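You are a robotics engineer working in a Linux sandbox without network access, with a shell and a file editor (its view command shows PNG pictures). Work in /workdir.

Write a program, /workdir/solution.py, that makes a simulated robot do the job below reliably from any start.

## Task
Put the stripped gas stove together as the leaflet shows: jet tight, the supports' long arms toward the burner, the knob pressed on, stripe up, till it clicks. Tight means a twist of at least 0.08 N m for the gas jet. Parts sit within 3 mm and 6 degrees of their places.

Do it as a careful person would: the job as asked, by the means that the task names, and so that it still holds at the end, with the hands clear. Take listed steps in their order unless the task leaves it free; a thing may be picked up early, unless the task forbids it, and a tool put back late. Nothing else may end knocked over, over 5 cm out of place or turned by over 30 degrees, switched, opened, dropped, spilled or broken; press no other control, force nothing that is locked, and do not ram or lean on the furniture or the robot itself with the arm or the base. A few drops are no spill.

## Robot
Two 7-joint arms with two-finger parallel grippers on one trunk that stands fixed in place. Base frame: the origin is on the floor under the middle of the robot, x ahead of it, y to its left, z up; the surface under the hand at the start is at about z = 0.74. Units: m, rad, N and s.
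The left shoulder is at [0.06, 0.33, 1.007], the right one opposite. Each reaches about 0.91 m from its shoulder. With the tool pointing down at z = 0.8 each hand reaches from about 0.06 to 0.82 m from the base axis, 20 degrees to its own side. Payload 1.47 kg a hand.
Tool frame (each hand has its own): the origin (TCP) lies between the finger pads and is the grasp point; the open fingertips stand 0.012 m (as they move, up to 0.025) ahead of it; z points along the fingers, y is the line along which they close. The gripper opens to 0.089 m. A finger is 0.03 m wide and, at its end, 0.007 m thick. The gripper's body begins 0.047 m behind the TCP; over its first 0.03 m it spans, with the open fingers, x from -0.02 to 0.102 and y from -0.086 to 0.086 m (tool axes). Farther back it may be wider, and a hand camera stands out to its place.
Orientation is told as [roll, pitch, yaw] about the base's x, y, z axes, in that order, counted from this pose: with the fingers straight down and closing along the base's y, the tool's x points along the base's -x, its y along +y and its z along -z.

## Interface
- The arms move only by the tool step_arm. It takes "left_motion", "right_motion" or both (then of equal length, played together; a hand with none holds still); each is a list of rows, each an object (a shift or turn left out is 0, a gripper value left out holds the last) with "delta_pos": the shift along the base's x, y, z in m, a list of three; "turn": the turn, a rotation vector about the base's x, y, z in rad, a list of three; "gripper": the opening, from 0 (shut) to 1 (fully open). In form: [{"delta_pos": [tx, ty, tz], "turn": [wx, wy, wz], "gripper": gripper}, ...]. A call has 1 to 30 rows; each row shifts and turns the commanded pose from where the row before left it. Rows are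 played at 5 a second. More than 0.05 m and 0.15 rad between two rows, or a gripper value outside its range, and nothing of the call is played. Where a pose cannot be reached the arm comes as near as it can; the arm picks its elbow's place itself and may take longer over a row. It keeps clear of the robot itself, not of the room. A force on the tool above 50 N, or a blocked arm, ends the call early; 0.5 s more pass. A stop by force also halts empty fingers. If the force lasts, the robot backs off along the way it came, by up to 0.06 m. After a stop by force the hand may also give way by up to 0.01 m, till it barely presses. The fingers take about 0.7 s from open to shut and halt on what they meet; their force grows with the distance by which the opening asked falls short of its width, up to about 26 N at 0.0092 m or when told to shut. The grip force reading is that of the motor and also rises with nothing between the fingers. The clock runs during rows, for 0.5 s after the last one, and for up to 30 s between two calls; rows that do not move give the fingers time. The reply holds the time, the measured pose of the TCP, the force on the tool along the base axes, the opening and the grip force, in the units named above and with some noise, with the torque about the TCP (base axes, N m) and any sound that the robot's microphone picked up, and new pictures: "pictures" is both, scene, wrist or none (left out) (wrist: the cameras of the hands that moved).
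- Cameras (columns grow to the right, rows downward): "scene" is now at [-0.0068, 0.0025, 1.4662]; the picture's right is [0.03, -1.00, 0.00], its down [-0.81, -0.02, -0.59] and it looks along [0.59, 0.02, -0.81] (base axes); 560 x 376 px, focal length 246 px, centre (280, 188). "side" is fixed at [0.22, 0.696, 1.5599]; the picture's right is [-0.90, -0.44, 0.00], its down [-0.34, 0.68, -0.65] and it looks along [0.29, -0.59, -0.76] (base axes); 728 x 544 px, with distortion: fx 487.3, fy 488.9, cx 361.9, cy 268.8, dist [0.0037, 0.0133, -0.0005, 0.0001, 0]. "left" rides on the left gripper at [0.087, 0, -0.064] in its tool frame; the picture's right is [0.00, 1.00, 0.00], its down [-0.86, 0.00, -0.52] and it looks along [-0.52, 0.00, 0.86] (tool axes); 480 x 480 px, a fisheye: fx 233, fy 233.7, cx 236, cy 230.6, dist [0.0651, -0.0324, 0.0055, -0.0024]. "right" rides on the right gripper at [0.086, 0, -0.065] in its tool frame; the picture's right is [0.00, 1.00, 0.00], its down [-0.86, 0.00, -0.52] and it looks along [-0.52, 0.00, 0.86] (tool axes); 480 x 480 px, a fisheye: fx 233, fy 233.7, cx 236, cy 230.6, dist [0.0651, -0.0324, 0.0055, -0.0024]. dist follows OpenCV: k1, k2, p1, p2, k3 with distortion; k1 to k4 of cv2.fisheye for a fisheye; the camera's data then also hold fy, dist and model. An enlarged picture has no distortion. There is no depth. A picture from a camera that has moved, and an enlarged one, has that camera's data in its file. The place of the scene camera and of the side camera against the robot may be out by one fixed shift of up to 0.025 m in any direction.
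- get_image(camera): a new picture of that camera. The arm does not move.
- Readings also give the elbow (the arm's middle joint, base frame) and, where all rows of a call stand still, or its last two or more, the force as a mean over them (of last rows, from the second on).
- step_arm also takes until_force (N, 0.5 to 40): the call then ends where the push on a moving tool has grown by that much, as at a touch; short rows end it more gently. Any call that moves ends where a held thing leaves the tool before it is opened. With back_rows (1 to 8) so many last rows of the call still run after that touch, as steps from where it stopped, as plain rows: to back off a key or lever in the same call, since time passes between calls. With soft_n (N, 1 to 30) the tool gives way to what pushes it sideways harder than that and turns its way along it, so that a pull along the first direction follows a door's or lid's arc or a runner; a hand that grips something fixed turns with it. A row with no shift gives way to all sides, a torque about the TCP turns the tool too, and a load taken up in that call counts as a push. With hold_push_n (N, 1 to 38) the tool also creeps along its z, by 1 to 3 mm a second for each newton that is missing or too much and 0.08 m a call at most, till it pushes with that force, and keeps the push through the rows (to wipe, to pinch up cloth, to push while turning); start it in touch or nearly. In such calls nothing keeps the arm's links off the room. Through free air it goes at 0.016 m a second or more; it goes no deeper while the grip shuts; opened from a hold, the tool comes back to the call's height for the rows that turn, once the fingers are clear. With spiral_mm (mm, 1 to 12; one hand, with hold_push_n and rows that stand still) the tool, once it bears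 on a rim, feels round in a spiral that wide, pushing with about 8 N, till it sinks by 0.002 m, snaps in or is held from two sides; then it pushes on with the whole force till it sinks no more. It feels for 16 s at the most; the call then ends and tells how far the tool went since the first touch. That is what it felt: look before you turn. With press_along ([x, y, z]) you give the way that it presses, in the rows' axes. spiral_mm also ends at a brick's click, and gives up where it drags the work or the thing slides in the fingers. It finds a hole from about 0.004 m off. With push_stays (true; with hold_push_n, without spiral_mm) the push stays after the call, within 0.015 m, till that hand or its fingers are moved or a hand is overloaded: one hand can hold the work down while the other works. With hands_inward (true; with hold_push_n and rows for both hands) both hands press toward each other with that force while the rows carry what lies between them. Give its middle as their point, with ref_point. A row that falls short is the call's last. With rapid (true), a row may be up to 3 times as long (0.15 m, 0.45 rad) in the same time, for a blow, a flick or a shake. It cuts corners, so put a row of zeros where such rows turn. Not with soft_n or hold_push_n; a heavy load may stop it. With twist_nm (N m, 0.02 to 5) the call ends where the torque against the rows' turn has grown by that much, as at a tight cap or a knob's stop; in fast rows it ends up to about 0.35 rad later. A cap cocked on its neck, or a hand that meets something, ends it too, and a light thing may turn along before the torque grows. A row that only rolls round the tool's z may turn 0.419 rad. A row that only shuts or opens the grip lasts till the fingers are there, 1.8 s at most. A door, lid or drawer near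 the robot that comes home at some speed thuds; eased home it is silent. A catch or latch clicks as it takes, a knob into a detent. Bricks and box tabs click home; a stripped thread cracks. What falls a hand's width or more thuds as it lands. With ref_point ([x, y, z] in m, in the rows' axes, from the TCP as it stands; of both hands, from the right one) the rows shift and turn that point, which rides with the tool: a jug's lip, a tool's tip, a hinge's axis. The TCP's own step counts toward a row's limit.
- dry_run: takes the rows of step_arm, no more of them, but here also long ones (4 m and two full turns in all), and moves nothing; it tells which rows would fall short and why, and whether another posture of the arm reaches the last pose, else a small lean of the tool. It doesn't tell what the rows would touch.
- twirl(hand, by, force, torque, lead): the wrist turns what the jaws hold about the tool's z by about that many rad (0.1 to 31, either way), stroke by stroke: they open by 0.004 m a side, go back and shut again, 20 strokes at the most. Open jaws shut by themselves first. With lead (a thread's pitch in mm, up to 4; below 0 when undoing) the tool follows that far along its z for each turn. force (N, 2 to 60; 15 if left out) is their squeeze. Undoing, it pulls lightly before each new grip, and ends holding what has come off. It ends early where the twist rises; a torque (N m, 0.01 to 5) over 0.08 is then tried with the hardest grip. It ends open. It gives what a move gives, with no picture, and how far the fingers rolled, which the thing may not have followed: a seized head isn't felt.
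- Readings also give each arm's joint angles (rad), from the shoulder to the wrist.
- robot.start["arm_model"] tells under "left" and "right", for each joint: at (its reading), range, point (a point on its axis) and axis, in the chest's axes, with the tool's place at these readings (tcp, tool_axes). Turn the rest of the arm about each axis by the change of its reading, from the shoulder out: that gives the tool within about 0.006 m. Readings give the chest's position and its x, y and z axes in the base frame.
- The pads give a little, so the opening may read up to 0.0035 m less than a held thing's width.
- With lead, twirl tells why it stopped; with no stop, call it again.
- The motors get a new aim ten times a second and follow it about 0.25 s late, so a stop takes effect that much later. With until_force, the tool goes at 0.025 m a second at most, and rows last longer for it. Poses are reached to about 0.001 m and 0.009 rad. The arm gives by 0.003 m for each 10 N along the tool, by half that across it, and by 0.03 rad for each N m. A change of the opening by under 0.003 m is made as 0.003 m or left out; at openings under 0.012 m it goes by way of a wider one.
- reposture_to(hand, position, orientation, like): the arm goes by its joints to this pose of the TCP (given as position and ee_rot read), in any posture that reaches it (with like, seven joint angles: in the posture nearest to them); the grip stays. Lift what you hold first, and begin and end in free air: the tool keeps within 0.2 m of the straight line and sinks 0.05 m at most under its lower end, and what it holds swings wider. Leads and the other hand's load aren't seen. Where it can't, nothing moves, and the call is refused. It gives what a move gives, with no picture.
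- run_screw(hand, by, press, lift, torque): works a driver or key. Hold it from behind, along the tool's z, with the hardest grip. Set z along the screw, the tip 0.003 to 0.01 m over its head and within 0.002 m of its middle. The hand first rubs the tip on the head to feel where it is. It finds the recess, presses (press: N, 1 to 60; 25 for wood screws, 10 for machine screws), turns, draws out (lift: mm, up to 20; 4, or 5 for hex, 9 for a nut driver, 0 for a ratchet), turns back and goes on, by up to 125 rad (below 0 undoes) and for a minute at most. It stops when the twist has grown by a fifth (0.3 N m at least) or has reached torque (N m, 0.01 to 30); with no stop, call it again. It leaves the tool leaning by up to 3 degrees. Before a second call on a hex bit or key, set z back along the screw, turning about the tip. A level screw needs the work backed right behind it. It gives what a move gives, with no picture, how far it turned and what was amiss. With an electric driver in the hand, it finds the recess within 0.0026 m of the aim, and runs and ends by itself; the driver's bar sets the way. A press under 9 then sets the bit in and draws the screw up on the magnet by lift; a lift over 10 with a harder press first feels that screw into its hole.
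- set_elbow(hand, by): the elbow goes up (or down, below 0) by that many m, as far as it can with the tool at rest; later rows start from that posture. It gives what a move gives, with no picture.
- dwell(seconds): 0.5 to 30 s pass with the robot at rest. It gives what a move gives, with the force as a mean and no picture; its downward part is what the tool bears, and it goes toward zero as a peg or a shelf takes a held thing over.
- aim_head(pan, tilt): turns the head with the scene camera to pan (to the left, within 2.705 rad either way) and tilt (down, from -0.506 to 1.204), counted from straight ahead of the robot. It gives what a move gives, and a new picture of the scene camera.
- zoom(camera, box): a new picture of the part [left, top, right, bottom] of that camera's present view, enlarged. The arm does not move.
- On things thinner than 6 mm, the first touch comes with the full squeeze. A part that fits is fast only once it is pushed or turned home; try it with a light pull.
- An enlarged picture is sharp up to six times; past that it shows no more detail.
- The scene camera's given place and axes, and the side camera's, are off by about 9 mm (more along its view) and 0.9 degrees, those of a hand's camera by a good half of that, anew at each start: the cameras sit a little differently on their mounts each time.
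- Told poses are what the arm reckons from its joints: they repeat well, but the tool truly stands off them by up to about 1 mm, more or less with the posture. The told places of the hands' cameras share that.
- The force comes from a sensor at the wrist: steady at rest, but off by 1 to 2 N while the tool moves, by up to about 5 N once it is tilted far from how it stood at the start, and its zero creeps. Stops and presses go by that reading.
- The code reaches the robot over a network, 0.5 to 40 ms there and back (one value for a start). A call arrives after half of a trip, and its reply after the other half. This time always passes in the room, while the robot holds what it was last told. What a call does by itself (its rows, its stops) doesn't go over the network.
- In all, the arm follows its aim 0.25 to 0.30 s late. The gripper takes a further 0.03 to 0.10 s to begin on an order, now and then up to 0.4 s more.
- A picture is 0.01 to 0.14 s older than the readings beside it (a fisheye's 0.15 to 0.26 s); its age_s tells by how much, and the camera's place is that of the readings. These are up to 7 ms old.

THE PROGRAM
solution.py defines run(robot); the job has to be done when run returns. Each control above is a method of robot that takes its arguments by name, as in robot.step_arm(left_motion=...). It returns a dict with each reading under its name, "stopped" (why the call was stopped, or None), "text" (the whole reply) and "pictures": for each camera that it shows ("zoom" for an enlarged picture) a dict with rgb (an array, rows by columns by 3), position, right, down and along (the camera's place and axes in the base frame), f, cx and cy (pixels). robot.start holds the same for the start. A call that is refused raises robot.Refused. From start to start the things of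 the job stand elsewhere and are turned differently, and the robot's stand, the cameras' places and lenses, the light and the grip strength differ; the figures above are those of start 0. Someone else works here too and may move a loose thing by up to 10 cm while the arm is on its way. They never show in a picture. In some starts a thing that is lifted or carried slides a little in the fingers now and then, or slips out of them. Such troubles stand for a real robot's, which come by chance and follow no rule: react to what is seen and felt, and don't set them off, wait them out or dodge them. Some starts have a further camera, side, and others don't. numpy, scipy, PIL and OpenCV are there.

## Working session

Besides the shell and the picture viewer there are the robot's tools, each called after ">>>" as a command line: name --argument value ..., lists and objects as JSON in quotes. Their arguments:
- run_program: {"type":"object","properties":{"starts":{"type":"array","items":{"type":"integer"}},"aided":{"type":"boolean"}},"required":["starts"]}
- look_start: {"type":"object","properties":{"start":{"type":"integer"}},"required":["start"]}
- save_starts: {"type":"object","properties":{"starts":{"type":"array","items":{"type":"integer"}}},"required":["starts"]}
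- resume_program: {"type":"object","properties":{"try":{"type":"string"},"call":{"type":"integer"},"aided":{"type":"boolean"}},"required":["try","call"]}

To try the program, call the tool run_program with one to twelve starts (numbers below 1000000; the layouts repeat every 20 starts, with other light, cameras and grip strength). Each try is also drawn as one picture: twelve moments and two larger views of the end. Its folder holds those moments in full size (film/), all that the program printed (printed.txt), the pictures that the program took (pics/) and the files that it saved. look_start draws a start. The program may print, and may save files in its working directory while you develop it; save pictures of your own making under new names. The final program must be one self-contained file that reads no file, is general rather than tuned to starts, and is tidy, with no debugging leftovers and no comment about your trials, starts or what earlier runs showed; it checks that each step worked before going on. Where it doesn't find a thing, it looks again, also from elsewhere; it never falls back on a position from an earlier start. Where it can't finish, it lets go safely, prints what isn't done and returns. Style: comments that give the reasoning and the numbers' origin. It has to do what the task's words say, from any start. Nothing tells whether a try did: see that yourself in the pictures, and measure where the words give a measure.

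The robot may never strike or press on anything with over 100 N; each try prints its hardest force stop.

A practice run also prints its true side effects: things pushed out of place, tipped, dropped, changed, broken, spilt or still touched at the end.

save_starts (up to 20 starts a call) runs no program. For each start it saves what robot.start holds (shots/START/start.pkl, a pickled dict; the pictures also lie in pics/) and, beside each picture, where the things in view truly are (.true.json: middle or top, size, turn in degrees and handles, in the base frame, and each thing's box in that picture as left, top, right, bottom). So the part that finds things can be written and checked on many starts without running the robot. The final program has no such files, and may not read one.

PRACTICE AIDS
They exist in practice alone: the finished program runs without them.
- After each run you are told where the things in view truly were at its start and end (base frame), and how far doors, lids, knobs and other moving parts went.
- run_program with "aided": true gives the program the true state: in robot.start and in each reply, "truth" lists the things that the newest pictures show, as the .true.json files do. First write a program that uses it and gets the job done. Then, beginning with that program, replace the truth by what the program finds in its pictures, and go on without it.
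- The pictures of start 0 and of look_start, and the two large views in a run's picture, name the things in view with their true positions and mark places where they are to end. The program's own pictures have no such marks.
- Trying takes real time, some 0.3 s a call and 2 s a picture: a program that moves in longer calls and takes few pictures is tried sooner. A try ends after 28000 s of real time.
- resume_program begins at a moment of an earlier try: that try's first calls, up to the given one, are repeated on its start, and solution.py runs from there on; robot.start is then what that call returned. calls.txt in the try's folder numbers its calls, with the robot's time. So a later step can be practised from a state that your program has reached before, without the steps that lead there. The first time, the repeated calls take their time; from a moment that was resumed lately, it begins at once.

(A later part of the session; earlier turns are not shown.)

```bash
cd /workdir; cat dev/h.py dev/j1.py dev/mk.sh dev/off.py dev/mont.py dev/t13.py; ls runs runs/012_start108 | head -60
```

```text
# ---- dev harness: logs, overlays
import pickle,json,time,traceback
np.set_printoptions(suppress=True,linewidth=220,precision=2)
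LOG=open('log.txt','w',buffering=1); CNT=[0]; ST={'t':0,'truth':[],'calls':0}
def log(*a): print('[%d %.0f]'%(ST['calls'],ST['t']),*a,file=LOG)
def ps(p): return '(%.1f %.1f %.1f | %.1f %.1f %.1f)'%(*(p[:3,3]*1e3),*np.degrees(Rotation.from_matrix(p[:3,:3]).as_rotvec()))
def kname(shape): return [k for k,v in globals().items() if isinstance(v,Kind) and v.shape is shape][0] if shape is not FINGERS else 'FINGERS'
class Spy:
    def __init__(s,r): s.r=r; s.start=r.start; s.Refused=r.Refused
    def __getattr__(s,n):
        f=getattr(s.r,n)
        def g(**k):
            r=f(**k); ST['calls']+=1; ST['t']=r.get('time',ST['t'])
            if r.get('truth'): ST['truth']=r['truth']
            if n in('zoom','get_image'): return r
            known=[l for l in r['text'].split('\n') if l and not l.startswith(('left','right','time','chest','head'))]
            if r['stopped'] or known or n in('twirl','reposture_to'): log(n,{a:b for a,b in k.items() if a in('until_force','hold_push_n','by','spiral_mm','hand')},'|',' / '.join(known)[:400])
            return r
        return g
_refine=refine
def refine(shape,pose,views,spread,*a,**k):
    p,sh=_refine(shape,pose,views,spread,*a,**k); n=kname(shape)
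    if n=='FINGERS': log('mount share %.2f'%sh); return p,sh
    CNT[0]+=1; tag='%03d_%s'%(CNT[0],n)
    tr=[t for t in ST['truth'] if TN.get(t['name'])==n]; ts=''
    if tr:
        t=min(tr,key=lambda t:np.linalg.norm(np.array(t['centre'])-p[:3,3])); ts='T %s y%s t%s z%s'%(t['centre'],t['yaw'],t['tilt'],t['foot_top_z'][0])
    log(' fit',tag,'%.2f'%sh,ps(p),'d',(p[:3,3]-pose[:3,3])*1e3,ts)
    for i,v in enumerate(views):
        im=v.rgb[...,::-1].copy(); e=placed(p,shape.outline(p,v.eye)); e=e[v.shows(e[:,:3])] if len(e) else e
        for q in v.project(e[:,:3]): cv2.circle(im,tuple(int(round(x*16)) for x in q),14,(0,255,0),-1,cv2.LINE_AA,4)
        cv2.imwrite('o_%s_%d.jpg'%(tag,i),im,[1,90])
    pickle.dump((n,pose,p,spread,a,k,[(cv2.imencode('.png',v.rgb)[1],v.camera,v.focal,v.centre+0.5,[(b.pose,b.half,b.corner) for b in v.cover],np.packbits(v.valid)) for v in views],tr),open('f_%s.pkl'%tag,'wb'))
    return p,sh
TN={'stripped gas stove':'STOVE','gas jet':'JET','spark igniter':'IGNITER','drip pan':'PAN','burner cup':'CUP','burner crown':'CROWN','burner cap':'CAP','pan support':'SUPPORT','support rack':'RACK','canister bay cover':'COVER','gas knob':'KNOB','leaflet':'LEAFLET'}
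def spy(cls,name,after=None):
    f=getattr(cls,name)
    def g(self,*a,**k):
        r=f(self,*a,**k); after(self,r,*a,**k); return r
    setattr(cls,name,g)
spy(Hands,'see_load',lambda s,r,a,*x:log('  held',a.load and a.load.name,r,ps(a.held),'open %.1f'%(a.opening*1e3),'F',a.force))
spy(Arm,'press',lambda a,r,g,*x,**k:log('  press',r,x,'short',(a.pose[:3,3]-g[:3,3])*1e3,'F',a.force,'M',a.moment))
spy(Arm,'grip',lambda a,r,o:log('  grip %.1f -> %.1f'%(o*1e3,a.opening*1e3),'F',a.force))
spy(Bench,'travel',lambda s,r,a,g:log('travel',a.side,a.pose[:3,3]*1e3,'q',a.joints,'err %.1f'%(gap(a.pose,g)[0]*1e3)))
def run(robot):
    robot=Spy(robot)
    try: job(robot)
    except Exception: log(traceback.format_exc()); print(traceback.format_exc()[-300:])
def job(robot):
    B=Hands(robot); B.wake()
    for a in B.arms.values(): B.calibrate(a)
    N={n:B.add(n,k) for n,k in(('stove',STOVE),('leaflet',LEAFLET),('pan',PAN),('cover',COVER),('rack',RACK),('knob',KNOB),('crown',CROWN),('cup',CUP),('cap',CAP),('igniter',IGNITER),('jet',JET))}
    B.survey(list(N.values()),STATIONS)
    log({n:round(float(t.score),2) for n,t in N.items()})
    st=N['stove']; st.fitted=True
    sup=[]
    for slot in RACK_SLOTS:
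        t=B.add('support',SUPPORT); sup.append(t)
    R=B.arms['right']; B.travel(R,station(np.clip(N['rack'].pose[0,3]-0.15,0.3,0.6),N['rack'].pose[1,3]))
    for t,slot in zip(sup,RACK_SLOTS): t.pose,sh=B.fit(R,t,N['rack'].pose@slot,0.015,2)
    def do(t,seat):
        log('=====',t.name)
        arm,hold=B.take(t,seat); B.put(arm,hold,seat)
        log('  seated',t.name,ps(inverse(seat.pose())@t.pose),'F',arm.force)
        if t.kind is JET:
            for k in range(3):
                r=arm.read(robot.twirl(hand=arm.side,by=20,force=20,torque=0.15,lead=1.0)); log('  after twirl',ps(inverse(seat.pose())@arm.pose@arm.held),arm.joints,arm.opening)
                if 'twist' in r['text'] or r['stopped']: break
        if t.kind is KNOB:
            for f in(5,8,8):
                arm.press(moved(arm.aim,-(seat.pose()[:3,:3]@seat.out)*0.008),f,0.5*MM); arm.rest(); log('  knob',ps(inverse(seat.pose())@arm.pose@arm.held),'F',arm.force)
        B.let_go(arm,hold)
        t.pose=t.pose if t.kind.ways else frame(seat.pose()[:3,:3],t.pose[:3,3])
        p=t.pose; t.pose=None; p,sh=B.fit(arm,t,p,0.004); t.pose=p; t.fitted=True
        log('  result',t.name,ps(inverse(seat.pose())@t.pose))
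    do(N['jet'],Seat(st,shift(z=.030),9))
    do(N['igniter'],Seat(st,shift(.041,0,.022),19))
    do(N['pan'],Seat(st,shift(z=.053),34))
    do(N['cup'],Seat(N['pan'],shift(z=.030-.053),39))
    do(N['crown'],Seat(N['cup'],shift(z=.0445),7))
    do(N['cap'],Seat(N['crown'],shift(z=.010),6))
    seats=sorted([Seat(N['pan'],sl,13) for sl in SLOTS],key=lambda z:-np.linalg.norm(z.pose()[:2,3]-[.06,-.33]))
    while seats:
        z=seats.pop(0); c,t,way=B.way_to(z,sup,seats); sup.remove(t)
        for w in way: t.fitted=False; do(t,w)
    do(N['cover'],Seat(st,shift(.1532,0,.070),8))
    do(N['knob'],Seat(st,shift(.1468,-.133,.0413),11,-Y))
    for a in B.arms.values(): B.travel(a,parked(a.side))
    B.travel(B.arms['left'],station(st.pose[0,3]-0.15,st.pose[1,3])); robot.get_image(camera='left')
    for t in ST['truth']: log(t['name'],t['centre'],t['yaw'],t['tilt'],t['foot_top_z'])
#!/bin/bash
cd /workdir; cat src/a_geom.py src/b_vision.py src/b1_colour.py src/b2_parts.py src/c_arm.py src/d_bench.py src/e_hands.py "$@" > solution.py
python3 -c "import ast;ast.parse(open('/workdir/solution.py').read())"; python3 -m pyflakes solution.py 2>/dev/null | head
"offline: load saved pictures with the program's own classes"
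import json,glob,pickle,os,time
for _f in ('a_geom','b_vision','b1_colour','b2_parts'): exec(open('/workdir/src/%s.py'%_f).read())
np.set_printoptions(suppress=True,linewidth=200,precision=2)
def pic(path):
    d=json.load(open(path+'.json')); d['rgb']=cv2.imread(path+'.png')[...,::-1].copy(); d['name']=os.path.basename(path); return d
def pics(pat): return [pic(f[:-4]) for f in sorted(glob.glob(pat+'.png'))]
def toolof(d):
    h=d['hand']; r=d['read']; return frame(Rotation.from_euler('xyz',r[h+'_ee_rot']).as_matrix(),r[h+'_position'])@DOWN
_m={}
def mount(d,h):
    f=d+'/mount_%s.npy'%h
    if not os.path.exists(f):
        P=pics(d+'/fin_%s_*'%h); np.save(f,find_mount(P[:12])[0])
    return np.load(f)
def load(d,pat):
    out=[]
    for p in pics(d+'/'+pat):
        T=toolof(p); v=View(p['rgb'],T@mount(d,p['hand']),p['f'],(p['cx'],p['cy']),[b.at(T) for b in finger_blocks(p['read'][p['hand']+'_opening'])]+[Block((-40,30),(-45,45),(-130,-47)).at(T)])
        v.name=p['name']; v.tool=T; out.append(v)
    return out
def truthof(d):
    T={}
    for t in pickle.load(open(d+'/start.pkl','rb'))['truth']: T.setdefault(t['name'],[]).append(t)
    return T
def overlay(v,items,sc=1):
    im=cv2.resize(v.rgb[...,::-1].copy(),None,fx=sc,fy=sc,interpolation=cv2.INTER_CUBIC)
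    for shape,pose in items:
        e=placed(pose,shape.outline(pose,v.eye)); e=e[v.shows(e[:,:3])]
        for q in v.project(e[:,:3]): cv2.circle(im,tuple(int(round(((a+0.5)*sc-0.5)*16)) for a in q),16,(0,255,0),-1,cv2.LINE_AA,4)
    cv2.putText(im,getattr(v,'name',''),(4,14),0,0.5,(0,0,255),1); return im
def sheet(ims,out='/workdir/view/m.png',cols=4,sc=0.8):
    ims=[cv2.resize(i,(int(480*sc),int(480*sc)),interpolation=cv2.INTER_AREA) for i in ims]
    while len(ims)%cols: ims.append(ims[0]*0)
    cv2.imwrite(out,np.vstack([np.hstack(ims[r:r+cols]) for r in range(0,len(ims),cols)]))
def fitdims(make,par,free,sets,reaches=(1.5,1,0.6,0.35,0.25),spread=(5e-3,5e-3,1e-5,1e-5,1e-5,0.1)):
    "sets: list of [pose, views]; make(par)->Shape; joint fit of dims (mm) and poses"
    from scipy.optimize import least_squares
    par=dict(par); sp=np.array(spread); dof=np.where(sp>1e-4)[0]
    for reach in reaches:
        sh=make(par); obs=[]
        for k,(pose,views) in enumerate(sets):
            for v in views:
                eye=apply(inverse(pose),v.eye); e=np.vstack([sh.edges]+[b.flanks(eye) for b in sh.flanks]); ok=v.shows(apply(pose,e[:,:3]))
                for b in sh.solids+sh.flanks: ok&=~b.hides(eye,e[:,:3],-0.3*MM)
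                if ok.sum()<3: continue
                at,ac,f=v.nearest_edges(placed(pose,e[ok]),max(2,reach*MM/v.pixel(pose[:3,3])))
                obs.append((k,v,eye,np.where(ok)[0][f],at[f],ac[f],ok.sum()))
        def allp(s,eye): return np.vstack([s.edges]+[b.flanks(eye) for b in s.flanks])[:,:3]
        base=[allp(sh,o[2]) for o in obs]; D=[]
        for n in free:
            for eps in (1e-4,-1e-4):
                s2=make({**par,n:par[n]+eps}); d=[allp(s2,o[2]) for o in obs]
                if all(a.shape==b.shape for a,b in zip(d,base)): break
            D.append([((a-b)/eps)[o[3]] for a,b,o in zip(d,base,obs)])
        base=[b[o[3]] for b,o in zip(base,obs)]; D=[np.stack([d[i] for d in D],-1) for i in range(len(obs))]
        nf=len(free)
        def ps(x):
            o=[]
            for k,(pose,_) in enumerate(sets):
                c=np.zeros(6); c[dof]=x[nf+k*len(dof):nf+(k+1)*len(dof)]*MM
                o.append(frame(origin=pose[:3,3]+c[:3])@turn(c[3:])@frame(pose[:3,:3]))
            return o
        def res(x):
            P=ps(x)
            return np.concatenate([((v.project(apply(P[k],b+d@x[:nf]))-at)*ac).sum(1) for (k,v,_,_,at,ac,_),b,d in zip(obs,base,D)]+[x*0.3])
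        r=least_squares(res,np.zeros(nf+len(sets)*len(dof)),loss='cauchy',f_scale=max(0.7,reach*2),max_nfev=10)
        for n,x in zip(free,r.x): par[n]+=x
        for s,p in zip(sets,ps(r.x)): s[0]=p
    e=res(r.x); print('share %.2f med %.2f'%((np.abs(e)<1.5).sum()/sum(o[6] for o in obs),np.median(np.abs(e))),', '.join('%s=%.2f'%(k,par[k]) for k in free))
    return par
def rectify(v,plane,half,c=(0,0),tick=10,gain=1.0):
    "picture of the plane's x (right), y (up), 480 px for 2*half mm"
    t=(np.arange(480)+0.5)/240*half-half; xx,yy=np.meshgrid(t+c[0],-t+c[1])
    u=v.project(apply(plane,np.stack([xx,yy,0*xx],-1)*MM)).astype(np.float32)
    im=cv2.remap(v.rgb[...,::-1].copy(),u[...,0],u[...,1],cv2.INTER_CUBIC)
    im=(255*(im/255.)**(1/gain)).astype(np.uint8)
    for k in range(-400,401,tick):
        x=int((k-c[0]+half)/half*240); y=int((half-k+c[1])/half*240)
        for j in range(-400,401,tick):
            yj=int((half-j+c[1])/half*240)
            if 0<=x<480 and 0<=yj<480: cv2.circle(im,(x,yj),1,(255,255,0),-1)
        if 0<=x<480: cv2.putText(im,str(k),(x-8,475),0,0.35,(255,0,0),1)
        if 0<=y<480: cv2.putText(im,str(k),(1,y+4),0,0.35,(255,0,0),1)
    cv2.putText(im,v.name,(30,14),0,0.5,(0,0,255),1); return im
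UP=turn(X*math.pi/2)
def tpose(T,n,i=0,z=None):
    t=T[n][i]; return flat(*t['centre'][:2],t['foot_top_z'][0] if z is None else z,math.radians(t['yaw']))
def facing(vs,p,d):
    return sorted(vs,key=lambda v:-unit(v.eye-p[:3,3])@(p[:3,:3]@unit(np.array(d,float))))
def handcover(T,op): return [b.at(T) for b in finger_blocks(op)+[Block((-40,32),(-48,48),(-130,-47))]]
def startview(s,h,axes=None,f=300,size=760):
    st=pickle.load(open(f'/workdir/shots/{s}/start.pkl','rb')); p=st['pictures'][h]
    T=frame(Rotation.from_euler('xyz',st[h+'_ee_rot']).as_matrix(),st[h+'_position'])@DOWN
    cam=frame(np.array([p['right'],p['down'],p['along']]).T,p['position'])
    v=straightened(p,cam,np.array([[0,-1,0],[-1,0,0],[0,0,-1.]]) if axes is None else axes,f,size,handcover(T,OPEN)); v.name='%d %s'%(s,h); return v
NAMES={'stripped gas stove':STOVE,'gas jet':JET,'spark igniter':IGNITER,'drip pan':PAN,'burner cup':CUP,'burner crown':CROWN,'burner cap':CAP,'pan support':SUPPORT,'support rack':RACK,'canister bay cover':COVER,'gas knob':KNOB,'leaflet':LEAFLET}
def truepose(t):
    p=flat(*t['centre'][:2],t['foot_top_z'][0],math.radians(t['yaw'])); n=t['name']
    if n=='stripped gas stove': p=p@shift(-0.021,0.0058)
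    if n=='pan support': p=p@shift(0.007)
    if n=='gas knob': p=p@shift(0,0.0135); p[2,3]=t['centre'][2]
    if n=='leaflet': p=p@shift(0,-0.0965)
    return p
def alltruth(s):
    T={}
    for f in sorted(glob.glob(f'/workdir/shots/{s%20}/pics/*.true.json')):
        d=json.load(open(f)); d=d if isinstance(d,list) else d['things']
        for t in d:
            if t['name'] in NAMES: T[t['name'],tuple(t['centre'])]=t
    return [(t['name'],truepose(t)) for t in T.values()]
NADIR=np.array([[0,-1,0],[-1,0,0],[0,0,-1.]])
def surveyview(d,name,f=260,size=760):
    p=pic(d+'/'+name); T=toolof(p)
    v=straightened(p,T@mount(d,p['hand']),NADIR,f,size,handcover(T,OPEN)); v.name=d[-3:]+name; v.tool=T; return v
def runtruth(d):
    T={}
    for t in pickle.load(open(d+'/allt.pkl','rb'))+pickle.load(open(d+'/start.pkl','rb'))['truth']:
        if t['name'] in NAMES: T[t['name'],tuple(t['centre'])]=t
    return [(t['name'],truepose(t)) for t in T.values()]
import sys,cv2,numpy as np,os
# usage: mont.py out cols scale rot files...
out,cols,sc,rot=sys.argv[1],int(sys.argv[2]),float(sys.argv[3]),int(sys.argv[4])
fs=sys.argv[5:]
ims=[]
for f in fs:
    i=cv2.imread(f)
    if rot: i=np.ascontiguousarray(i[::-1,::-1])
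    if sc!=1: i=cv2.resize(i,None,fx=sc,fy=sc,interpolation=cv2.INTER_AREA if sc<1 else cv2.INTER_CUBIC)
    cv2.putText(i,os.path.basename(f)[:-4],(4,14),0,0.5,(0,0,255),1)
    ims.append(i)
h=max(i.shape[0] for i in ims); w=max(i.shape[1] for i in ims)
ims=[cv2.copyMakeBorder(i,0,h-i.shape[0],0,w-i.shape[1],0) for i in ims]
while len(ims)%cols: ims.append(ims[0]*0)
cv2.imwrite(out,np.vstack([np.hstack(ims[r:r+cols]) for r in range(0,len(ims),cols)]))
exec(open('/workdir/dev/off.py').read())
for f in('c_arm','d_bench','e_hands'): exec(open('/workdir/src/%s.py'%f).read())
class Fake: pass
LEAF={0:(.75,.13,-94),1:(.65,.24,-93),2:(.71,.13,-96),3:(.74,.25,-92),5:(.74,.18,-90),6:(.75,.27,-91),7:(.68,.24,-94),8:(.69,.17,-90),9:(.81,.25,-84),4:(.88,.18,-90)}
for s in range(20):
    r=Fake(); r.start=pickle.load(open(f'/workdir/shots/{s}/start.pkl','rb')); B=Hands(r); N={}
    for a in B.arms.values(): a.joints[6]=0
    for n,p in alltruth(s):
        if n=='leaflet': continue
        t=B.add(n,NAMES[n]); t.pose=p; N.setdefault(n.split()[-1],[]).append(t)
    if s in LEAF: x,y,a=LEAF[s]; B.add('l',LEAFLET).pose=flat(x,y,TABLE,math.radians(a))
    st=N['stove'][0]; out=[]; t0=time.time()
    def do(t,seat):
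        c,a,h,g=B.plan(t,t.pose,seat); t.pose=seat.pose()
        out.append('%s %s'%(t.name.split()[-1][:3],'--' if a is None else '%s%d/%d'%(a.side[0]+'*'*(h.cost>0),round(math.degrees(angle_between(g[:3,2],-Z))),c)))
    for n,loc,e in(('jet',shift(z=.030),9),('igniter',shift(.041,0,.022),19),('pan',shift(z=.053),34),('cup',shift(z=.030),39),('crown',shift(z=.0745),7),('cap',shift(z=.0845),6)): do(N[n][0],Seat(st,loc,e))
    sup=sorted(N['support'],key=lambda t:t.pose[0,3]); seats=sorted([Seat(N['pan'][0],sl,13) for sl in SLOTS],key=lambda z:-np.linalg.norm(z.pose()[:2,3]-[.06,-.33]))
    while seats:
        z=seats.pop(0); c,t,way=B.way_to(z,sup,seats); sup.remove(t)
        for k,w in enumerate(way): do(t,w); out[-1]=('>' if k else '')+out[-1][4:]
    do(N['cover'][0],Seat(st,shift(.1532,0,.070),8)); do(N['knob'][0],Seat(st,shift(.1468,-.133,.0413),11,-Y))
    print(s,' '.join(out),'%.0fs'%(time.time()-t0))
runs:
002_start1
003_start17
004_start3
005_start3
006_start3
007_start14
007_start15
007_start19
007_start8
008_start19
008_start2
008_start7
008_start8
009_start100
009_start101
009_start102
009_start103
009_start104
009_start105
009_start106
009_start107
009_start108
009_start109
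010_start108
011_start108
012_start108

runs/012_start108:
calls.txt
f_001_STOVE.pkl
f_002_LEAFLET.pkl
f_003_PAN.pkl
f_004_COVER.pkl
f_005_RACK.pkl
f_006_CROWN.pkl
f_007_CROWN.pkl
f_008_IGNITER.pkl
f_009_JET.pkl
f_010_RACK.pkl
f_011_KNOB.pkl
f_012_CUP.pkl
f_013_CAP.pkl
f_014_SUPPORT.pkl
f_015_SUPPORT.pkl
f_016_SUPPORT.pkl
f_017_SUPPORT.pkl
f_018_JET.pkl
f_019_JET.pkl
f_020_JET.pkl
f_021_JET.pkl
f_022_JET.pkl
f_023_STOVE.pkl
f_024_JET.pkl
f_025_IGNITER.pkl
f_026_IGNITER.pkl
f_027_IGNITER.pkl
f_028_IGNITER.pkl
f_029_STOVE.pkl
f_030_IGNITER.pkl
```

```bash
cd /workdir; cat runs/012_start108/log.txt | cut -c1-230 | sed -n '18,400p' | grep -v "^.*travel" | head -230
```

```text
[36 38]  fit 002_LEAFLET 0.73 (693.5 169.3 740.0 | 0.0 -0.0 -90.2) d [ 0.32 -0.2   0.  ] T [0.787, 0.172, 0.873] y-90.0 t0 z0.74
[38 38]  fit 003_PAN 0.91 (551.6 455.8 739.9 | -0.0 -0.1 -86.2) d [ 0.14 -0.01 -0.09] T [0.551, 0.458, 0.754] y-86.0 t0 z0.74
[40 38]  fit 004_COVER 0.85 (520.9 -110.9 740.1 | -0.0 0.0 89.4) d [0.15 0.18 0.09] T [0.521, -0.107, 0.753] y-90.0 t0 z0.74
[42 48] reposture_to {'hand': 'left'} | 
[46 50]  fit 005_RACK 0.26 (335.7 418.9 740.0 | -0.0 -0.0 2.1) d [ 0.18  0.48 -0.02] 
[47 50]  fit 006_CROWN 0.48 (329.0 529.6 740.0 | 0.0 0.0 -0.7) d [-0.16 -0.05  0.02] T [0.329, 0.53, 0.756] y-88.0 t0 z0.748
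[48 50]  fit 007_CROWN 0.64 (329.8 528.5 748.0 | 0.0 0.0 1.9) d [ 0.22 -0.03 -0.01] T [0.329, 0.53, 0.756] y-88.0 t0 z0.748
[49 50]  fit 008_IGNITER 0.90 (334.4 393.5 748.0 | -0.0 -0.0 0.0) d [-0.1  -0.11 -0.  ] T [0.333, 0.395, 0.78] y-88.0 t0 z0.748
[50 50]  fit 009_JET 0.93 (332.1 443.4 740.0 | 0.0 -0.0 -0.0) d [-0.01 -0.01  0.01] T [0.331, 0.445, 0.757] y-88.0 t0 z0.748
[55 59] reposture_to {'hand': 'right'} | 
[59 60]  fit 010_RACK 0.78 (583.7 -219.4 740.1 | -0.0 -0.0 80.8) d [0.02 0.05 0.07] T [0.583, -0.22, 0.751] y-99.0 t0 z0.74
[60 60]  fit 011_KNOB 0.66 (323.7 -114.3 768.0 | 0.0 -0.0 -86.4) d [-0.14 -0.06  0.01] T [0.309, -0.116, 0.768] y-86.0 t90 z0.749
[61 60]  fit 012_CUP 0.90 (497.7 -332.6 740.0 | -0.0 -0.0 -0.0) d [ 0.   -0.12  0.  ] T [0.497, -0.333, 0.766] y-23.0 t0 z0.74
[62 60]  fit 013_CAP 0.94 (379.0 -310.4 740.0 | 0.0 -0.0 1.2) d [-0.04  0.1  -0.  ] T [0.378, -0.311, 0.748] y163.0 t0 z0.74
[66 66] {'stove': 0.83, 'leaflet': 0.72, 'pan': 0.8, 'cover': 0.85, 'rack': 0.67, 'knob': 0.63, 'crown': 0.49, 'cup': 0.9, 'cap': 0.91, 'igniter': 0.74, 'jet': 0.93}
[70 70]  fit 014_SUPPORT 0.87 (643.1 -230.2 748.1 | 0.0 -0.0 -99.3) d [-0.29 -0.21  0.01] T [0.643, -0.223, 0.775] y-99.0 t0 z0.748
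[71 70]  fit 015_SUPPORT 0.86 (603.5 -223.6 748.1 | 0.0 -0.0 -99.4) d [ 0.02 -0.05 -0.  ] T [0.603, -0.217, 0.775] y-99.0 t0 z0.748
[72 70]  fit 016_SUPPORT 0.80 (563.8 -217.1 748.1 | 0.0 -0.0 -99.4) d [-0.12  0.03 -0.  ] T [0.564, -0.21, 0.775] y-99.0 t0 z0.748
[73 70]  fit 017_SUPPORT 0.79 (524.5 -210.6 748.1 | 0.0 -0.0 -99.5) d [-0.03  0.08  0.  ] T [0.524, -0.204, 0.775] y-99.0 t0 z0.748
[73 70] ===== jet
[75 75] reposture_to {'hand': 'right'} | 
[79 82] reposture_to {'hand': 'left'} | 
[82 85]   grip 28.0 -> 27.6 F [0.2 0.  0. ]
[83 85]  fit 018_JET 0.33 (329.4 440.5 740.0 | 0.0 -0.0 0.0) d [-0.15  0.11  0.01] T [0.331, 0.445, 0.757] y-88.0 t0 z0.748
[86 87]  fit 019_JET 0.78 (331.9 444.2 748.0 | -0.0 -0.0 -0.0) d [-0.06 -0.03 -0.04] T [0.331, 0.445, 0.757] y-88.0 t0 z0.748
[86 87]  fit 020_JET 0.30 (329.3 439.5 740.0 | 0.0 -0.0 -0.1) d [-0.17 -0.22  0.01] T [0.331, 0.445, 0.757] y-88.0 t0 z0.748
[88 90]   press False (6, 0.004) short [0.28 0.64 0.05] F [ 0.1 -0.1  0.1] M [0.02 0.01 0.  ]
[89 91]   grip 0.0 -> 15.5 F [0. 0. 0.]
[91 92]  fit 021_JET 0.69 (331.6 443.6 747.9 | -0.8 0.4 0.0) d [-0.66 -1.1  -0.  ] T [0.332, 0.445, 0.757] y-88.0 t0 z0.748
[91 92]   held jet True (-1.3 -0.0 28.0 | 155.6 89.8 1.0) open 15.5 F [0.1 0.  0. ]
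[94 98] reposture_to {'hand': 'left'} | 
[97 100]  fit 022_JET 0.72 (486.7 159.0 803.6 | -0.6 0.1 14.8) d [-0.19 -0.48 -0.39] T [0.487, 0.161, 0.813] y-74.0 t1 z0.804
[97 100]   held jet True (-1.8 -0.1 28.4 | 155.5 89.8 1.5) open 15.5 F [ 0.1  0.  -0.3]
[99 100]  fit 023_STOVE 1.00 (487.0 160.6 740.1 | 0.0 -0.0 -89.7) d [-0.35  0.13  0.18] T [0.481, 0.14, 0.779] y-90.0 t0 z0.74
[101 104] step_arm {'until_force': 4} | stopped in row 10 (left hand): the force on the tool changed by as much as was asked; the commanded pose now lies on the row's line, as far along as the tool got
[101 104]   press True (4,) short [-0.02 -0.79 16.87] F [-0.7  0.4  0.2] M [-0.02 -0.06  0.  ]
[102 105]   seated jet (-0.2 -0.4 7.0 | -0.2 0.0 105.0) F [-0.3 -0.2  0.1]
[103 167] twirl {'hand': 'left', 'by': 20} | fingers rolled: 20.001 / strokes: 7
[103 167]   after twirl (-1.3 2.1 5.0 | -0.4 3.1 -141.2) [-0.26  0.28  0.64  2.28 -0.31  0.65 -2.37] 0.0248
[104 239] twirl {'hand': 'left', 'by': 20} | fingers rolled: 11.938 / strokes: 8
[104 239]   after twirl (-2.8 -1.6 4.7 | 0.5 1.1 24.3) [-0.39  0.31  0.77  2.28 -0.4   0.66  0.58] 0.0248
[105 250] twirl {'hand': 'left', 'by': 20} | fingers rolled: 0.017 / strokes: 2 / stopped: the twist at the wrist rose to the torque asked for
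[105 250]   after twirl (-2.7 -1.7 4.5 | 0.3 1.0 19.7) [-0.39  0.31  0.77  2.28 -0.4   0.65  0.5 ] 0.0248
[106 251]   grip 28.0 -> 28.0 F [ 0.2 -0.3  0.2]
[109 253]  fit 024_JET 0.40 (490.0 161.5 777.1 | 0.0 -0.0 -93.0) d [-0.07 -0.21 -0.01] T [0.487, 0.163, 0.779] y-6.0 t0 z0.77
[109 253]   result jet (-0.9 3.1 7.0 | 0.0 -0.0 -3.3)
[109 253] ===== igniter
[111 257] reposture_to {'hand': 'left'} | 
[114 260]   grip 26.0 -> 24.8 F [ 0.3 -0.2  0.1]
[115 260]  fit 025_IGNITER 0.87 (333.6 394.2 748.0 | -0.0 -0.0 -0.0) d [ 0.24  0.11 -0.01] T [0.333, 0.395, 0.78] y-88.0 t0 z0.748
[118 262]  fit 026_IGNITER 0.63 (333.4 394.2 748.0 | -0.0 -0.0 -0.0) d [0.17 0.09 0.05] T [0.333, 0.395, 0.78] y-88.0 t0 z0.748
[120 265]   press False (6, 0.004) short [ 0.2  -0.68  0.13] F [ 0.3 -0.1  0.3] M [ 0.02  0.04 -0.01]
[121 266]   grip 0.0 -> 11.6 F [ 0.2 -0.2  0. ]
[123 267]  fit 027_IGNITER 0.72 (332.9 394.7 748.1 | -0.2 0.1 -0.1) d [-0.21  0.07  0.13] T [0.333, 0.395, 0.781] y-88.0 t0 z0.748
[123 267]   held igniter True (-0.1 -0.2 54.8 | 173.8 46.6 0.1) open 11.6 F [0.3 0.  0. ]
[128 274]  fit 028_IGNITER 0.76 (487.1 119.0 806.0 | -0.1 0.0 -44.9) d [-0.04 -0.05  0.05] T [0.488, 0.12, 0.838] y-133.0 t0 z0.806
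[128 274]   held igniter True (-0.2 -0.1 54.7 | 173.8 46.6 0.3) open 11.6 F [0. 0. 0.]
[130 274]  fit 029_STOVE 0.84 (486.3 162.3 740.1 | -0.1 -0.0 -90.0) d [ 0.02 -0.07 -0.01] T [0.48, 0.142, 0.779] y-90.0 t0 z0.74
[132 281] step_arm {'until_force': 4} | stopped in row 25 (left hand): the force on the tool changed by as much as was asked; the commanded pose now lies on the row's line, as far along as the tool got
[132 281]   press True (4,) short [ 0.52  0.14 10.1 ] F [ 0.1 -0.2  0.2] M [0.03 0.02 0.  ]
[133 282]   seated igniter (-0.1 0.5 0.1 | -0.1 0.0 45.1) F [ 0.2 -0.1  0.2]
[134 282]   grip 26.0 -> 25.6 F [ 0.1 -0.2  0. ]
[137 285]  fit 030_IGNITER 0.84 (486.8 120.9 762.3 | -0.1 -0.1 -90.0) d [ 0.06 -0.02  0.01] T [0.487, 0.122, 0.794] y-133.0 t0 z0.762
[137 285]   result igniter (0.4 0.5 0.1 | -0.0 -0.0 -0.0)
[137 285] ===== pan
[141 292]   grip 63.2 -> 63.6 F [ 0.  -0.1  0.3]
[143 292]  fit 031_PAN 0.84 (551.7 457.7 740.2 | -0.0 -0.1 -86.0) d [0.12 0.   0.25] T [0.551, 0.458, 0.754] y-86.0 t0 z0.74
[147 294]  fit 032_PAN 0.84 (551.8 457.6 740.4 | -0.0 -0.1 -86.0) d [0.12 0.03 0.42] T [0.551, 0.458, 0.754] y-86.0 t0 z0.74
[149 298]   press False (6, 0.004) short [-0.53  0.04 -0.22] F [ 0.3 -0.1  0.1] M [0.01 0.02 0.  ]
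[150 299]   grip 0.0 -> 50.0 F [ 0.2 -0.6 -0.1]
[152 300]  fit 033_PAN 0.77 (550.7 457.1 740.2 | -0.3 -0.3 -86.0) d [-0.09 -0.28  0.21] T [0.551, 0.458, 0.754] y-86.0 t0 z0.74
[152 300]   held pan True (-0.3 0.0 26.2 | 46.7 173.8 -0.0) open 50.0 F [-0.4 -0.6  0.6]
[157 306]  fit 034_PAN 0.74 (486.0 163.1 881.8 | -0.1 0.3 -89.9) d [0.04 0.16 0.17] T [0.487, 0.164, 0.895] y-90.0 t0 z0.881
[157 306]   held pan True (-0.1 -0.0 26.0 | 46.8 173.8 -0.1) open 50.0 F [-0.1 -0.1 -2.3]
[160 317] step_arm {'until_force': 4} | stopped in row 11 (left hand): the force on the tool changed by as much as was asked; the commanded pose now lies on the row's line, as far along as the tool got
[160 317]   press True (4,) short [ 0.04  0.16 10.57] F [ 0.  -0.1 -1.4] M [-0.05 -0.05 -0.01]
[161 318]   seated pan (0.0 -0.8 0.6 | -0.1 0.1 0.1) F [-0.1  0.1 -1.5]
[162 319]   grip 63.2 -> 62.9 F [0.1 0.  0. ]
[166 321]  fit 035_PAN 0.86 (486.0 162.7 793.7 | -0.0 0.0 -89.9) d [-0.09 -0.27 -0.01] T [0.486, 0.163, 0.807] y-90.0 t0 z0.793
[166 321]   result pan (-0.3 -0.3 0.6 | -0.0 0.1 0.1)
[166 321] ===== cup
[168 327] reposture_to {'hand': 'left'} | 
[172 333] reposture_to {'hand': 'right'} | 
[175 336]   grip 68.0 -> 68.0 F [ 0.2  0.6 -0.2]
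[176 336]  fit 036_CUP 0.96 (496.8 -333.4 740.0 | -0.0 0.0 0.4) d [ 0.09  0.18 -0.  ] T [0.497, -0.333, 0.766] y-23.0 t0 z0.74
[179 338]  fit 037_CUP 0.94 (496.9 -333.4 740.3 | -0.0 0.0 1.0) d [ 0.08 -0.02  0.25] T [0.497, -0.333, 0.766] y-23.0 t0 z0.74
[181 341]   press False (6, 0.004) short [-0.3  -0.38  0.07] F [ 0.3  0.8 -0.4] M [-0.11  0.04  0.  ]
[182 343]   grip 0.0 -> 55.6 F [ 0.2  0.8 -0.3]
[184 344]  fit 038_CUP 0.86 (497.0 -333.6 740.5 | -0.1 -0.0 0.8) d [0.25 0.21 0.02] T [0.497, -0.333, 0.766] y-23.0 t0 z0.74
[184 344]   held cup True (0.3 0.0 59.6 | 166.3 68.9 0.3) open 55.6 F [ 0.3  0.7 -0.3]
[187 351] reposture_to {'hand': 'right'} | 
[190 353]  fit 039_CUP 0.89 (485.7 162.9 834.9 | 0.1 -0.1 45.1) d [-0.04  0.25  0.16] T [0.486, 0.163, 0.859] y22.0 t0 z0.834
[190 353]   held cup True (0.6 -0.0 59.4 | -166.2 -68.9 -0.1) open 55.6 F [ 0.1  0.7 -1.1]
[192 353]  fit 040_PAN 0.84 (486.0 163.6 794.0 | -0.0 0.1 -89.9) d [-0.02 -0.32  0.33] T [0.486, 0.163, 0.807] y-90.0 t0 z0.793
[195 365] step_arm {'until_force': 4} | stopped in row 17 (right hand): the force on the tool changed by as much as was asked; the commanded pose now lies on the row's line, as far along as the tool got
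[195 365]   press True (4,) short [0.27 0.01 9.71] F [ 0.2  1.  -0.1] M [-0.1   0.04  0.  ]
[196 366]   seated cup (0.0 0.3 -0.3 | 0.1 -0.0 135.0) F [ 0.2  1.  -0.3]
[197 367]   grip 68.0 -> 68.0 F [ 0.3  0.8 -0.3]
[200 369]  fit 041_CUP 0.87 (486.5 163.6 770.8 | -0.0 0.0 -82.7) d [ 0.18 -0.03  0.07] T [0.487, 0.163, 0.796] y22.0 t0 z0.77
[200 369]   result cup (0.0 0.5 -0.2 | -0.0 -0.0 7.3)
[200 369] ===== crown
[202 377] reposture_to {'hand': 'right'} | 
[208 384]   grip 70.0 -> 70.0 F [ 0.3 -0.2  0. ]
[209 384]  fit 042_CROWN 0.69 (329.0 529.0 748.0 | -0.0 -0.0 3.0) d [ 0.24 -0.   -0.01] T [0.329, 0.53, 0.756] y-88.0 t0 z0.748
[212 386]  fit 043_CROWN 0.50 (328.8 529.4 748.2 | -0.0 -0.0 3.2) d [-0.2   0.03  0.2 ] T [0.329, 0.53, 0.756] y-88.0 t0 z0.748
[212 386]  fit 044_CROWN 0.31 (326.5 530.4 739.9 | -0.0 -0.0 5.3) d [ 0.4   0.24 -0.05] T [0.329, 0.53, 0.756] y-88.0 t0 z0.748
[214 390]   press False (6, 0.004) short [-0.13  0.5  -0.3 ] F [ 0.3 -0.1 -0.1] M [ 0.01  0.04 -0.01]
[215 391]   grip 0.0 -> 56.0 F [ 0.3 -0.1 -0.1]
[217 392]  fit 045_CROWN 0.69 (328.8 529.6 748.5 | -0.1 -0.3 3.0) d [ 0.28 -0.18  0.67] T [0.329, 0.53, 0.756] y-88.0 t0 z0.748
[217 392]   held crown True (0.3 0.0 27.0 | -173.8 46.6 0.3) open 56.0 F [ 0.3 -0.1 -0.1]
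[220 399] reposture_to {'hand': 'left'} | 
[223 400]  fit 046_CROWN 0.68 (486.3 163.8 847.4 | -0.0 0.0 -52.5) d [0.01 0.03 0.01] T [0.486, 0.165, 0.855] y-143.0 t0 z0.847
[223 400]   held crown True (0.3 0.0 27.0 | -173.8 46.6 0.2) open 56.0 F [ 0.1 -0.3 -0.9]
[224 400]  fit 047_CUP 0.91 (486.4 162.5 770.8 | -0.0 0.0 -80.7) d [-0.07 -0.14 -0.01] T [0.487, 0.163, 0.796] y22.0 t0 z0.77
[226 405] step_arm {'until_force': 4} | stopped in row 14 (left hand): the force on the tool changed by as much as was asked; the commanded pose now lies on the row's line, as far along as the tool got
[226 405]   press True (4,) short [ 0.24 -0.02 10.32] F [ 0.2 -0.2  0. ] M [-0.01  0.04  0.  ]
[227 406]   seated crown (0.0 0.3 0.3 | 0.0 -0.1 29.7) F [ 0.3 -0.2  0. ]
[228 407]   grip 70.0 -> 69.6 F [ 0.2 -0.3  0. ]
[231 409]  fit 048_CROWN 0.73 (486.3 162.1 815.6 | -0.0 0.0 -84.8) d [ 0.1   0.1  -0.02] T [0.487, 0.163, 0.823] y-142.0 t0 z0.815
[231 409]   result crown (0.3 -0.2 0.3 | -0.0 -0.0 -4.1)
[231 409] ===== cap
[233 415] reposture_to {'hand': 'left'} | 
[237 420] reposture_to {'hand': 'right'} | 
[240 424]   grip 71.0 -> 70.8 F [ 0.1  1.  -0.3]
[241 424]  fit 049_CAP 0.96 (378.3 -311.3 740.0 | 0.0 -0.0 2.2) d [-0.26  0.13  0.02] T [0.378, -0.311, 0.748] y163.0 t0 z0.74
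[244 426]  fit 050_CAP 0.93 (378.3 -311.4 740.1 | 0.0 0.0 1.2) d [ 0.08 -0.04  0.07] T [0.378, -0.311, 0.748] y163.0 t0 z0.74
[246 429]   press False (6, 0.004) short [ 0.26  0.16 -0.26] F [ 0.   0.7 -0.4] M [-0.1  0.   0. ]
[247 431]   grip 0.0 -> 58.4 F [ 0.2  0.6 -0.3]
[249 432]  fit 051_CAP 0.94 (378.7 -311.3 740.7 | -0.0 -0.3 1.2) d [ 0.06 -0.06  0.83] T [0.378, -0.311, 0.749] y163.0 t0 z0.74
[249 432]   held cap True (-0.0 0.1 26.7 | 166.2 68.8 -0.4) open 58.4 F [ 0.3  0.7 -0.3]
[254 439]  fit 052_CAP 0.94 (485.8 162.0 856.8 | -0.2 0.2 49.9) d [0.03 0.08 0.17] T [0.486, 0.162, 0.864] y-148.0 t0 z0.855
[254 439]   held cap True (0.1 0.1 26.5 | 166.1 68.8 -0.3) open 58.4 F [ 0.   0.8 -1.3]
[255 439]  fit 053_CROWN 0.79 (486.7 163.0 815.6 | -0.0 0.0 -84.8) d [-0.09 -0.11  0.05] T [0.487, 0.163, 0.823] y-142.0 t0 z0.815
[257 444] step_arm {'until_force': 4} | stopped in row 15 (right hand): the force on the tool changed by as much as was asked; the commanded pose now lies on the row's line, as far along as the tool got
[257 444]   press True (4,) short [ 0.74  0.46 10.49] F [ 0.4  1.  -0.2] M [-0.08  0.01 -0.01]
[258 446]   seated cap (-0.3 0.7 0.5 | -0.2 -0.0 134.8) F [ 0.3  0.8 -0.3]
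[259 447]   grip 71.0 -> 70.8 F [ 0.2  0.9 -0.3]
[262 449]  fit 054_CAP 0.87 (487.3 163.4 826.1 | -0.0 0.0 -85.4) d [-0.11  0.06 -0.01] T [0.487, 0.163, 0.833] y-148.0 t0 z0.825
[262 449]   result cap (-0.4 0.6 0.5 | 0.0 0.0 -0.6)
[262 449] ===== support
[268 467] reposture_to {'hand': 'left'} | 
[271 470]   grip 17.8 -> 18.1 F [ 0.1 -0.4  0. ]
[272 470]  fit 055_SUPPORT 0.82 (522.1 -211.5 748.1 | -0.0 0.0 -99.3) d [-0.31 -0.35  0.03] T [0.524, -0.204, 0.775] y-99.0 t0 z0.748
[275 472]  fit 056_SUPPORT 0.84 (522.2 -211.5 748.1 | -0.0 0.0 -99.3) d [ 0.07 -0.03  0.09] T [0.524, -0.204, 0.775] y-99.0 t0 z0.748
[277 475]   press False (6, 0.004) short [-0.12  0.08  0.33] F [ 0.  -0.3  0. ] M [ 0.03  0.   -0.01]
[278 476]   grip 0.0 -> 4.1 F [ 0.1 -0.3  0.1]
[280 477]  fit 057_SUPPORT 0.78 (522.4 -211.1 748.8 | 0.3 0.2 -99.6) d [0.19 0.53 0.13] T [0.524, -0.204, 0.775] y-100.0 t0 z0.748
[280 477]   held support True (-5.4 -0.1 51.9 | -179.2 -0.3 -16.5) open 4.1 F [ 0.1 -0.4  0.2]
[284 487] reposture_to {'hand': 'left'} | 
[287 489]  fit 058_SUPPORT 0.78 (548.3 229.6 834.1 | 0.4 -0.1 47.2) d [-0.03  0.14 -0.1 ] T [0.544, 0.225, 0.861] y47.0 t1 z0.833
[287 489]   held support True (-5.3 -0.2 52.0 | -179.1 -0.1 -16.3) open 4.1 F [ 0.2 -0.2 -0.9]
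[289 489]  fit 059_PAN 1.00 (486.3 162.7 794.0 | -0.0 0.0 -89.9) d [-0.06 -0.26 -0.08] T [0.486, 0.163, 0.807] y-90.0 t0 z0.793
[291 495] step_arm {'until_force': 4} | stopped in row 20 (left hand): the force on the tool changed by as much as was asked; the commanded pose now lies on the row's line, as far along as the tool got
[291 495]   press True (4,) short [-0.07 -0.06 10.34] F [ 0.1 -0.2  0. ] M [0.04 0.   0.  ]
[292 496]   seated support (-0.1 -0.3 0.3 | -0.3 0.1 -0.1) F [ 0.  -0.3 -0.1]
[293 497]   grip 17.8 -> 18.1 F [ 0.  -0.3 -0.2]
[296 499]  fit 060_SUPPORT 0.82 (550.9 226.5 796.3 | -0.3 -0.0 44.9) d [-0.06 -0.15  0.02] T [0.546, 0.222, 0.823] y45.0 t0 z0.796
[296 499]   result support (0.1 -0.7 0.4 | -0.3 0.1 -0.2)
[296 499] ===== support
[298 505] reposture_to {'hand': 'left'} | 
[304 513]   grip 17.8 -> 18.1 F [ 0.4  0.5 -0.2]
[305 513]  fit 061_SUPPORT 0.86 (562.8 -216.9 748.1 | 0.0 -0.0 -99.5) d [-0.05  0.25  0.05] T [0.564, -0.21, 0.775] y-99.0 t0 z0.748
[308 515]  fit 062_SUPPORT 0.90 (562.8 -217.0 748.1 | 0.0 -0.0 -99.6) d [ 0.03 -0.02  0.07] T [0.564, -0.21, 0.775] y-99.0 t0 z0.748
[310 519]   press False (6, 0.004) short [-1.3   0.04 -0.73] F [ 0.4  0.8 -0.3] M [-0.11  0.06 -0.01]
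[311 520]   grip 0.0 -> 4.1 F [ 0.6  0.5 -0.3]
[313 521]  fit 063_SUPPORT 0.91 (561.2 -216.6 747.2 | 0.5 0.9 -99.3) d [-0.03  0.21 -0.26] T [0.562, -0.21, 0.775] y-99.0 t0 z0.748
[313 521]   held support True (0.2 -0.1 52.8 | -0.0 -179.2 -0.0) open 4.1 F [ 0.6  0.6 -0.2]
[318 530]  fit 064_SUPPORT 0.80 (421.4 226.6 832.9 | -0.3 -0.3 135.2) d [-0.08 -0.02 -0.26] T [0.427, 0.221, 0.861] y135.0 t1 z0.833
[318 530]   held support True (0.2 0.0 53.1 | 0.2 -179.4 -0.1) open 4.1 F [ 0.4  0.7 -0.7]
[320 530]  fit 065_PAN 0.91 (486.2 163.5 794.0 | 0.0 0.0 -90.0) d [-0.02 -0.31  0.03] T [0.486, 0.163, 0.807] y-90.0 t0 z0.793
[322 536] step_arm {'until_force': 4} | stopped in row 22 (right hand): the force on the tool changed by as much as was asked; the commanded pose now lies on the row's line, as far along as the tool got
[322 536]   press True (4,) short [-0.2   0.65  9.23] F [0.5 0.8 0.3] M [-0.08  0.05  0.  ]
[323 537]   seated support (0.4 -0.6 -0.8 | -0.3 0.2 0.2) F [0.4 0.7 0.1]
[324 538]   grip 17.8 -> 18.1 F [ 0.4  0.6 -0.1]
[327 540]  fit 066_SUPPORT 0.66 (421.4 229.8 795.2 | -0.4 -0.3 135.1) d [-0.32  0.34 -0.  ] T [0.427, 0.223, 0.823] y135.0 t0 z0.796
[327 540]   result support (2.0 -1.0 -0.8 | -0.3 0.2 0.1)
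[327 540] ===== support
[329 546] reposture_to {'hand': 'right'} | 
[332 548]   grip 17.8 -> 18.1 F [ 0.3  0.6 -0.2]
[333 548]  fit 067_SUPPORT 0.96 (640.2 -229.3 748.1 | 0.0 -0.0 -99.5) d [ 0.11 -0.07  0.05] T [0.641, -0.223, 0.775] y-99.0 t0 z0.748
[336 551]  fit 068_SUPPORT 0.89 (640.2 -229.3 748.1 | 0.0 0.0 -99.5) d [ 0.01 -0.07  0.08] T [0.641, -0.223, 0.775] y-99.0 t0 z0.748
[338 554]   press False (6, 0.004) short [-0.44 -0.32  0.27] F [ 0.3  0.7 -0.3] M [-0.1   0.03 -0.01]
[339 555]   grip 0.0 -> 4.1 F [ 0.6  0.6 -0.1]
[341 556]  fit 069_SUPPORT 0.94 (639.7 -229.8 748.9 | -0.2 0.0 -99.7) d [-0.09 -0.1   0.33] T [0.641, -0.223, 0.775] y-100.0 t0 z0.748
[341 556]   held support True (0.1 0.1 52.2 | 180.0 0.1 0.1) open 4.1 F [0.6 0.6 0. ]
[346 563]  fit 070_SUPPORT 0.71 (550.4 99.5 834.6 | -0.3 -0.3 -45.3) d [0.18 0.04 0.18] T [0.545, 0.104, 0.861] y-45.0 t0 z0.833
[346 563]   held support True (0.2 -0.1 52.0 | 180.0 0.2 -0.5) open 4.1 F [ 0.3  0.5 -0.5]
[348 563]  fit 071_PAN 0.87 (486.8 163.5 794.0 | 0.0 0.0 -90.0) d [-0.25 -0.   -0.02] T [0.486, 0.163, 0.807] y-90.0 t0 z0.793
[350 568] step_arm {'until_force': 4} | stopped in row 20 (right hand): the force on the tool changed by as much as was asked; the commanded pose now lies on the row's line, as far along as the tool got
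[350 568]   press True (4,) short [ 0.2  -0.35 11.52] F [0.6 0.7 0.1] M [-0.07  0.03  0.  ]
[351 570]   seated support (0.3 0.1 1.5 | 0.3 -0.0 -0.3) F [0.5 0.6 0.1]
[352 570]   grip 17.8 -> 18.1 F [ 0.5  0.6 -0.2]
[355 573]  fit 072_SUPPORT 0.62 (551.7 99.6 797.4 | 0.3 -0.1 -45.7) d [ 0.36 -0.01 -0.02] T [0.546, 0.104, 0.823] y-45.0 t0 z0.796
[355 573]   result support (0.2 0.7 1.5 | 0.3 -0.0 -0.7)
[355 573] ===== support
[357 580] reposture_to {'hand': 'right'} | 
[360 582]   grip 17.8 -> 18.1 F [ 0.3  0.6 -0.2]
[361 582]  fit 073_SUPPORT 0.92 (600.6 -223.0 748.1 | 0.0 -0.0 -99.4) d [0.09 0.15 0.01] T [0.601, -0.216, 0.775] y-99.0 t0 z0.748
[364 584]  fit 074_SUPPORT 0.89 (600.5 -223.1 748.0 | 0.0 -0.0 -99.4) d [-0.05 -0.11  0.  ] T [0.601, -0.216, 0.775] y-99.0 t0 z0.748
[366 588]   press False (6, 0.004) short [-0.29 -0.27  0.54] F [0.5 0.6 0. ] M [-0.09  0.07  0.  ]
[367 589]   grip 0.0 -> 4.1 F [0.7 0.6 0.1]
[369 590]  fit 075_SUPPORT 0.91 (600.2 -223.4 748.6 | -0.1 -0.0 -99.3) d [-0.1  -0.01  0.05] T [0.601, -0.216, 0.775] y-99.0 t0 z0.748
[369 590]   held support True (-0.0 -0.1 52.5 | 0.1 179.8 0.1) open 4.1 F [0.7 0.6 0. ]
[374 597]  fit 076_SUPPORT 0.87 (422.2 99.3 834.2 | 0.5 0.2 -134.8) d [-0.15 -0.12 -0.02] T [0.428, 0.104, 0.861] y-135.0 t0 z0.833
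[374 597]   held support True (-0.2 -0.1 52.5 | -0.1 180.0 0.2) open 4.1 F [ 0.5  0.5 -0.8]
[376 597]  fit 077_PAN 0.90 (486.2 163.9 794.0 | 0.0 -0.0 -90.0) d [-0.11 -0.1   0.04] T [0.486, 0.163, 0.807] y-90.0 t0 z0.793
[378 600] step_arm {'until_force': 4} | stopped in row 10 (right hand): the force on the tool changed by as much as was asked; the commanded pose now lies on the row's line, as far along as the tool got
[378 600]   press True (4,) short [-0.31 -0.78 20.33] F [ 0.3  0.4 -0.6] M [-0.08  0.07 -0.01]
[379 601]   seated support (0.5 0.3 10.5 | 0.0 0.2 0.2) F [ 0.1  0.2 -0.8]
[380 602]   grip 17.8 -> 18.1 F [ 0.5  0.5 -0.2]
[383 604]  fit 078_SUPPORT 0.54 (425.1 102.3 806.5 | 0.3 0.1 -134.4) d [ 0.2   0.18 -0.01] T [0.427, 0.104, 0.823] y-134.0 t0 z0.796
[383 604]   result support (-4.1 0.4 10.5 | 0.0 0.2 0.6)
[383 604] ===== cover
[387 610]   grip 27.7 -> 28.0 F [ 0.3  0.6 -0.2]
[389 610]  fit 079_COVER 0.91 (520.4 -106.9 740.1 | -0.0 0.0 89.6) d [ 0.12 -0.04  0.02] T [0.521, -0.107, 0.753] y-90.0 t0 z0.74
[393 612]  fit 080_COVER 0.84 (519.9 -107.0 740.0 | -0.0 -0.0 89.6) d [ 0.22 -0.07  0.02] T [0.521, -0.107, 0.753] y-90.0 t0 z0.74
[395 616]   press False (6, 0.004) short [0.53 0.67 1.22] F [ 0.3  0.6 -0.2] M [-0.09  0.04 -0.01]
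[396 617]   grip 0.0 -> 14.0 F [ 0.4  0.6 -0.2]
[398 618]  fit 081_COVER 0.92 (519.6 -106.3 740.7 | 0.9 0.3 89.2) d [-0.63 -0.15 -0.59] T [0.521, -0.107, 0.753] y-91.0 t0 z0.74
[398 618]   held cover True (-0.6 0.2 38.1 | -126.9 127.1 -0.4) open 14.0 F [ 0.7  0.7 -0.3]
[403 623]  fit 082_COVER 0.94 (485.9 11.2 844.3 | 0.4 0.4 89.5) d [0.11 0.01 0.09] T [0.487, 0.011, 0.856] y-90.0 t0 z0.843
[403 623]   held cover True (-0.5 0.2 38.0 | -126.9 127.0 -0.4) open 14.0 F [ 0.3  0.7 -1.4]
[405 623]  fit 083_STOVE 0.00 (481.9 152.4 740.5 | 0.0 -0.1 -89.1) d [0. 0. 0.] T [0.48, 0.142, 0.779] y-90.0 t0 z0.74
[407 628] step_arm {'until_force': 4} | stopped in row 16 (right hand): the force on the tool changed by as much as was asked; the commanded pose now lies on the row's line, as far along as the tool got
[407 628]   press True (4,) short [ 0.13  0.05 10.27] F [1.  0.9 0.7] M [-0.14  0.26 -0.01]
[408 629]   seated cover (-0.2 -0.2 0.3 | 0.3 0.8 179.7) F [1.  0.7 0.7]
[409 630]   grip 27.7 -> 27.2 F [ 0.4  0.6 -0.2]
[413 632]  fit 084_COVER 0.88 (486.9 10.8 810.8 | 0.4 0.2 89.8) d [-0.47  0.27 -0.02] T [0.487, 0.01, 0.823] y-90.0 t0 z0.81
[413 632]   result cover (-0.4 0.7 0.2 | 0.3 0.7 179.8)
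[413 632] ===== knob
```

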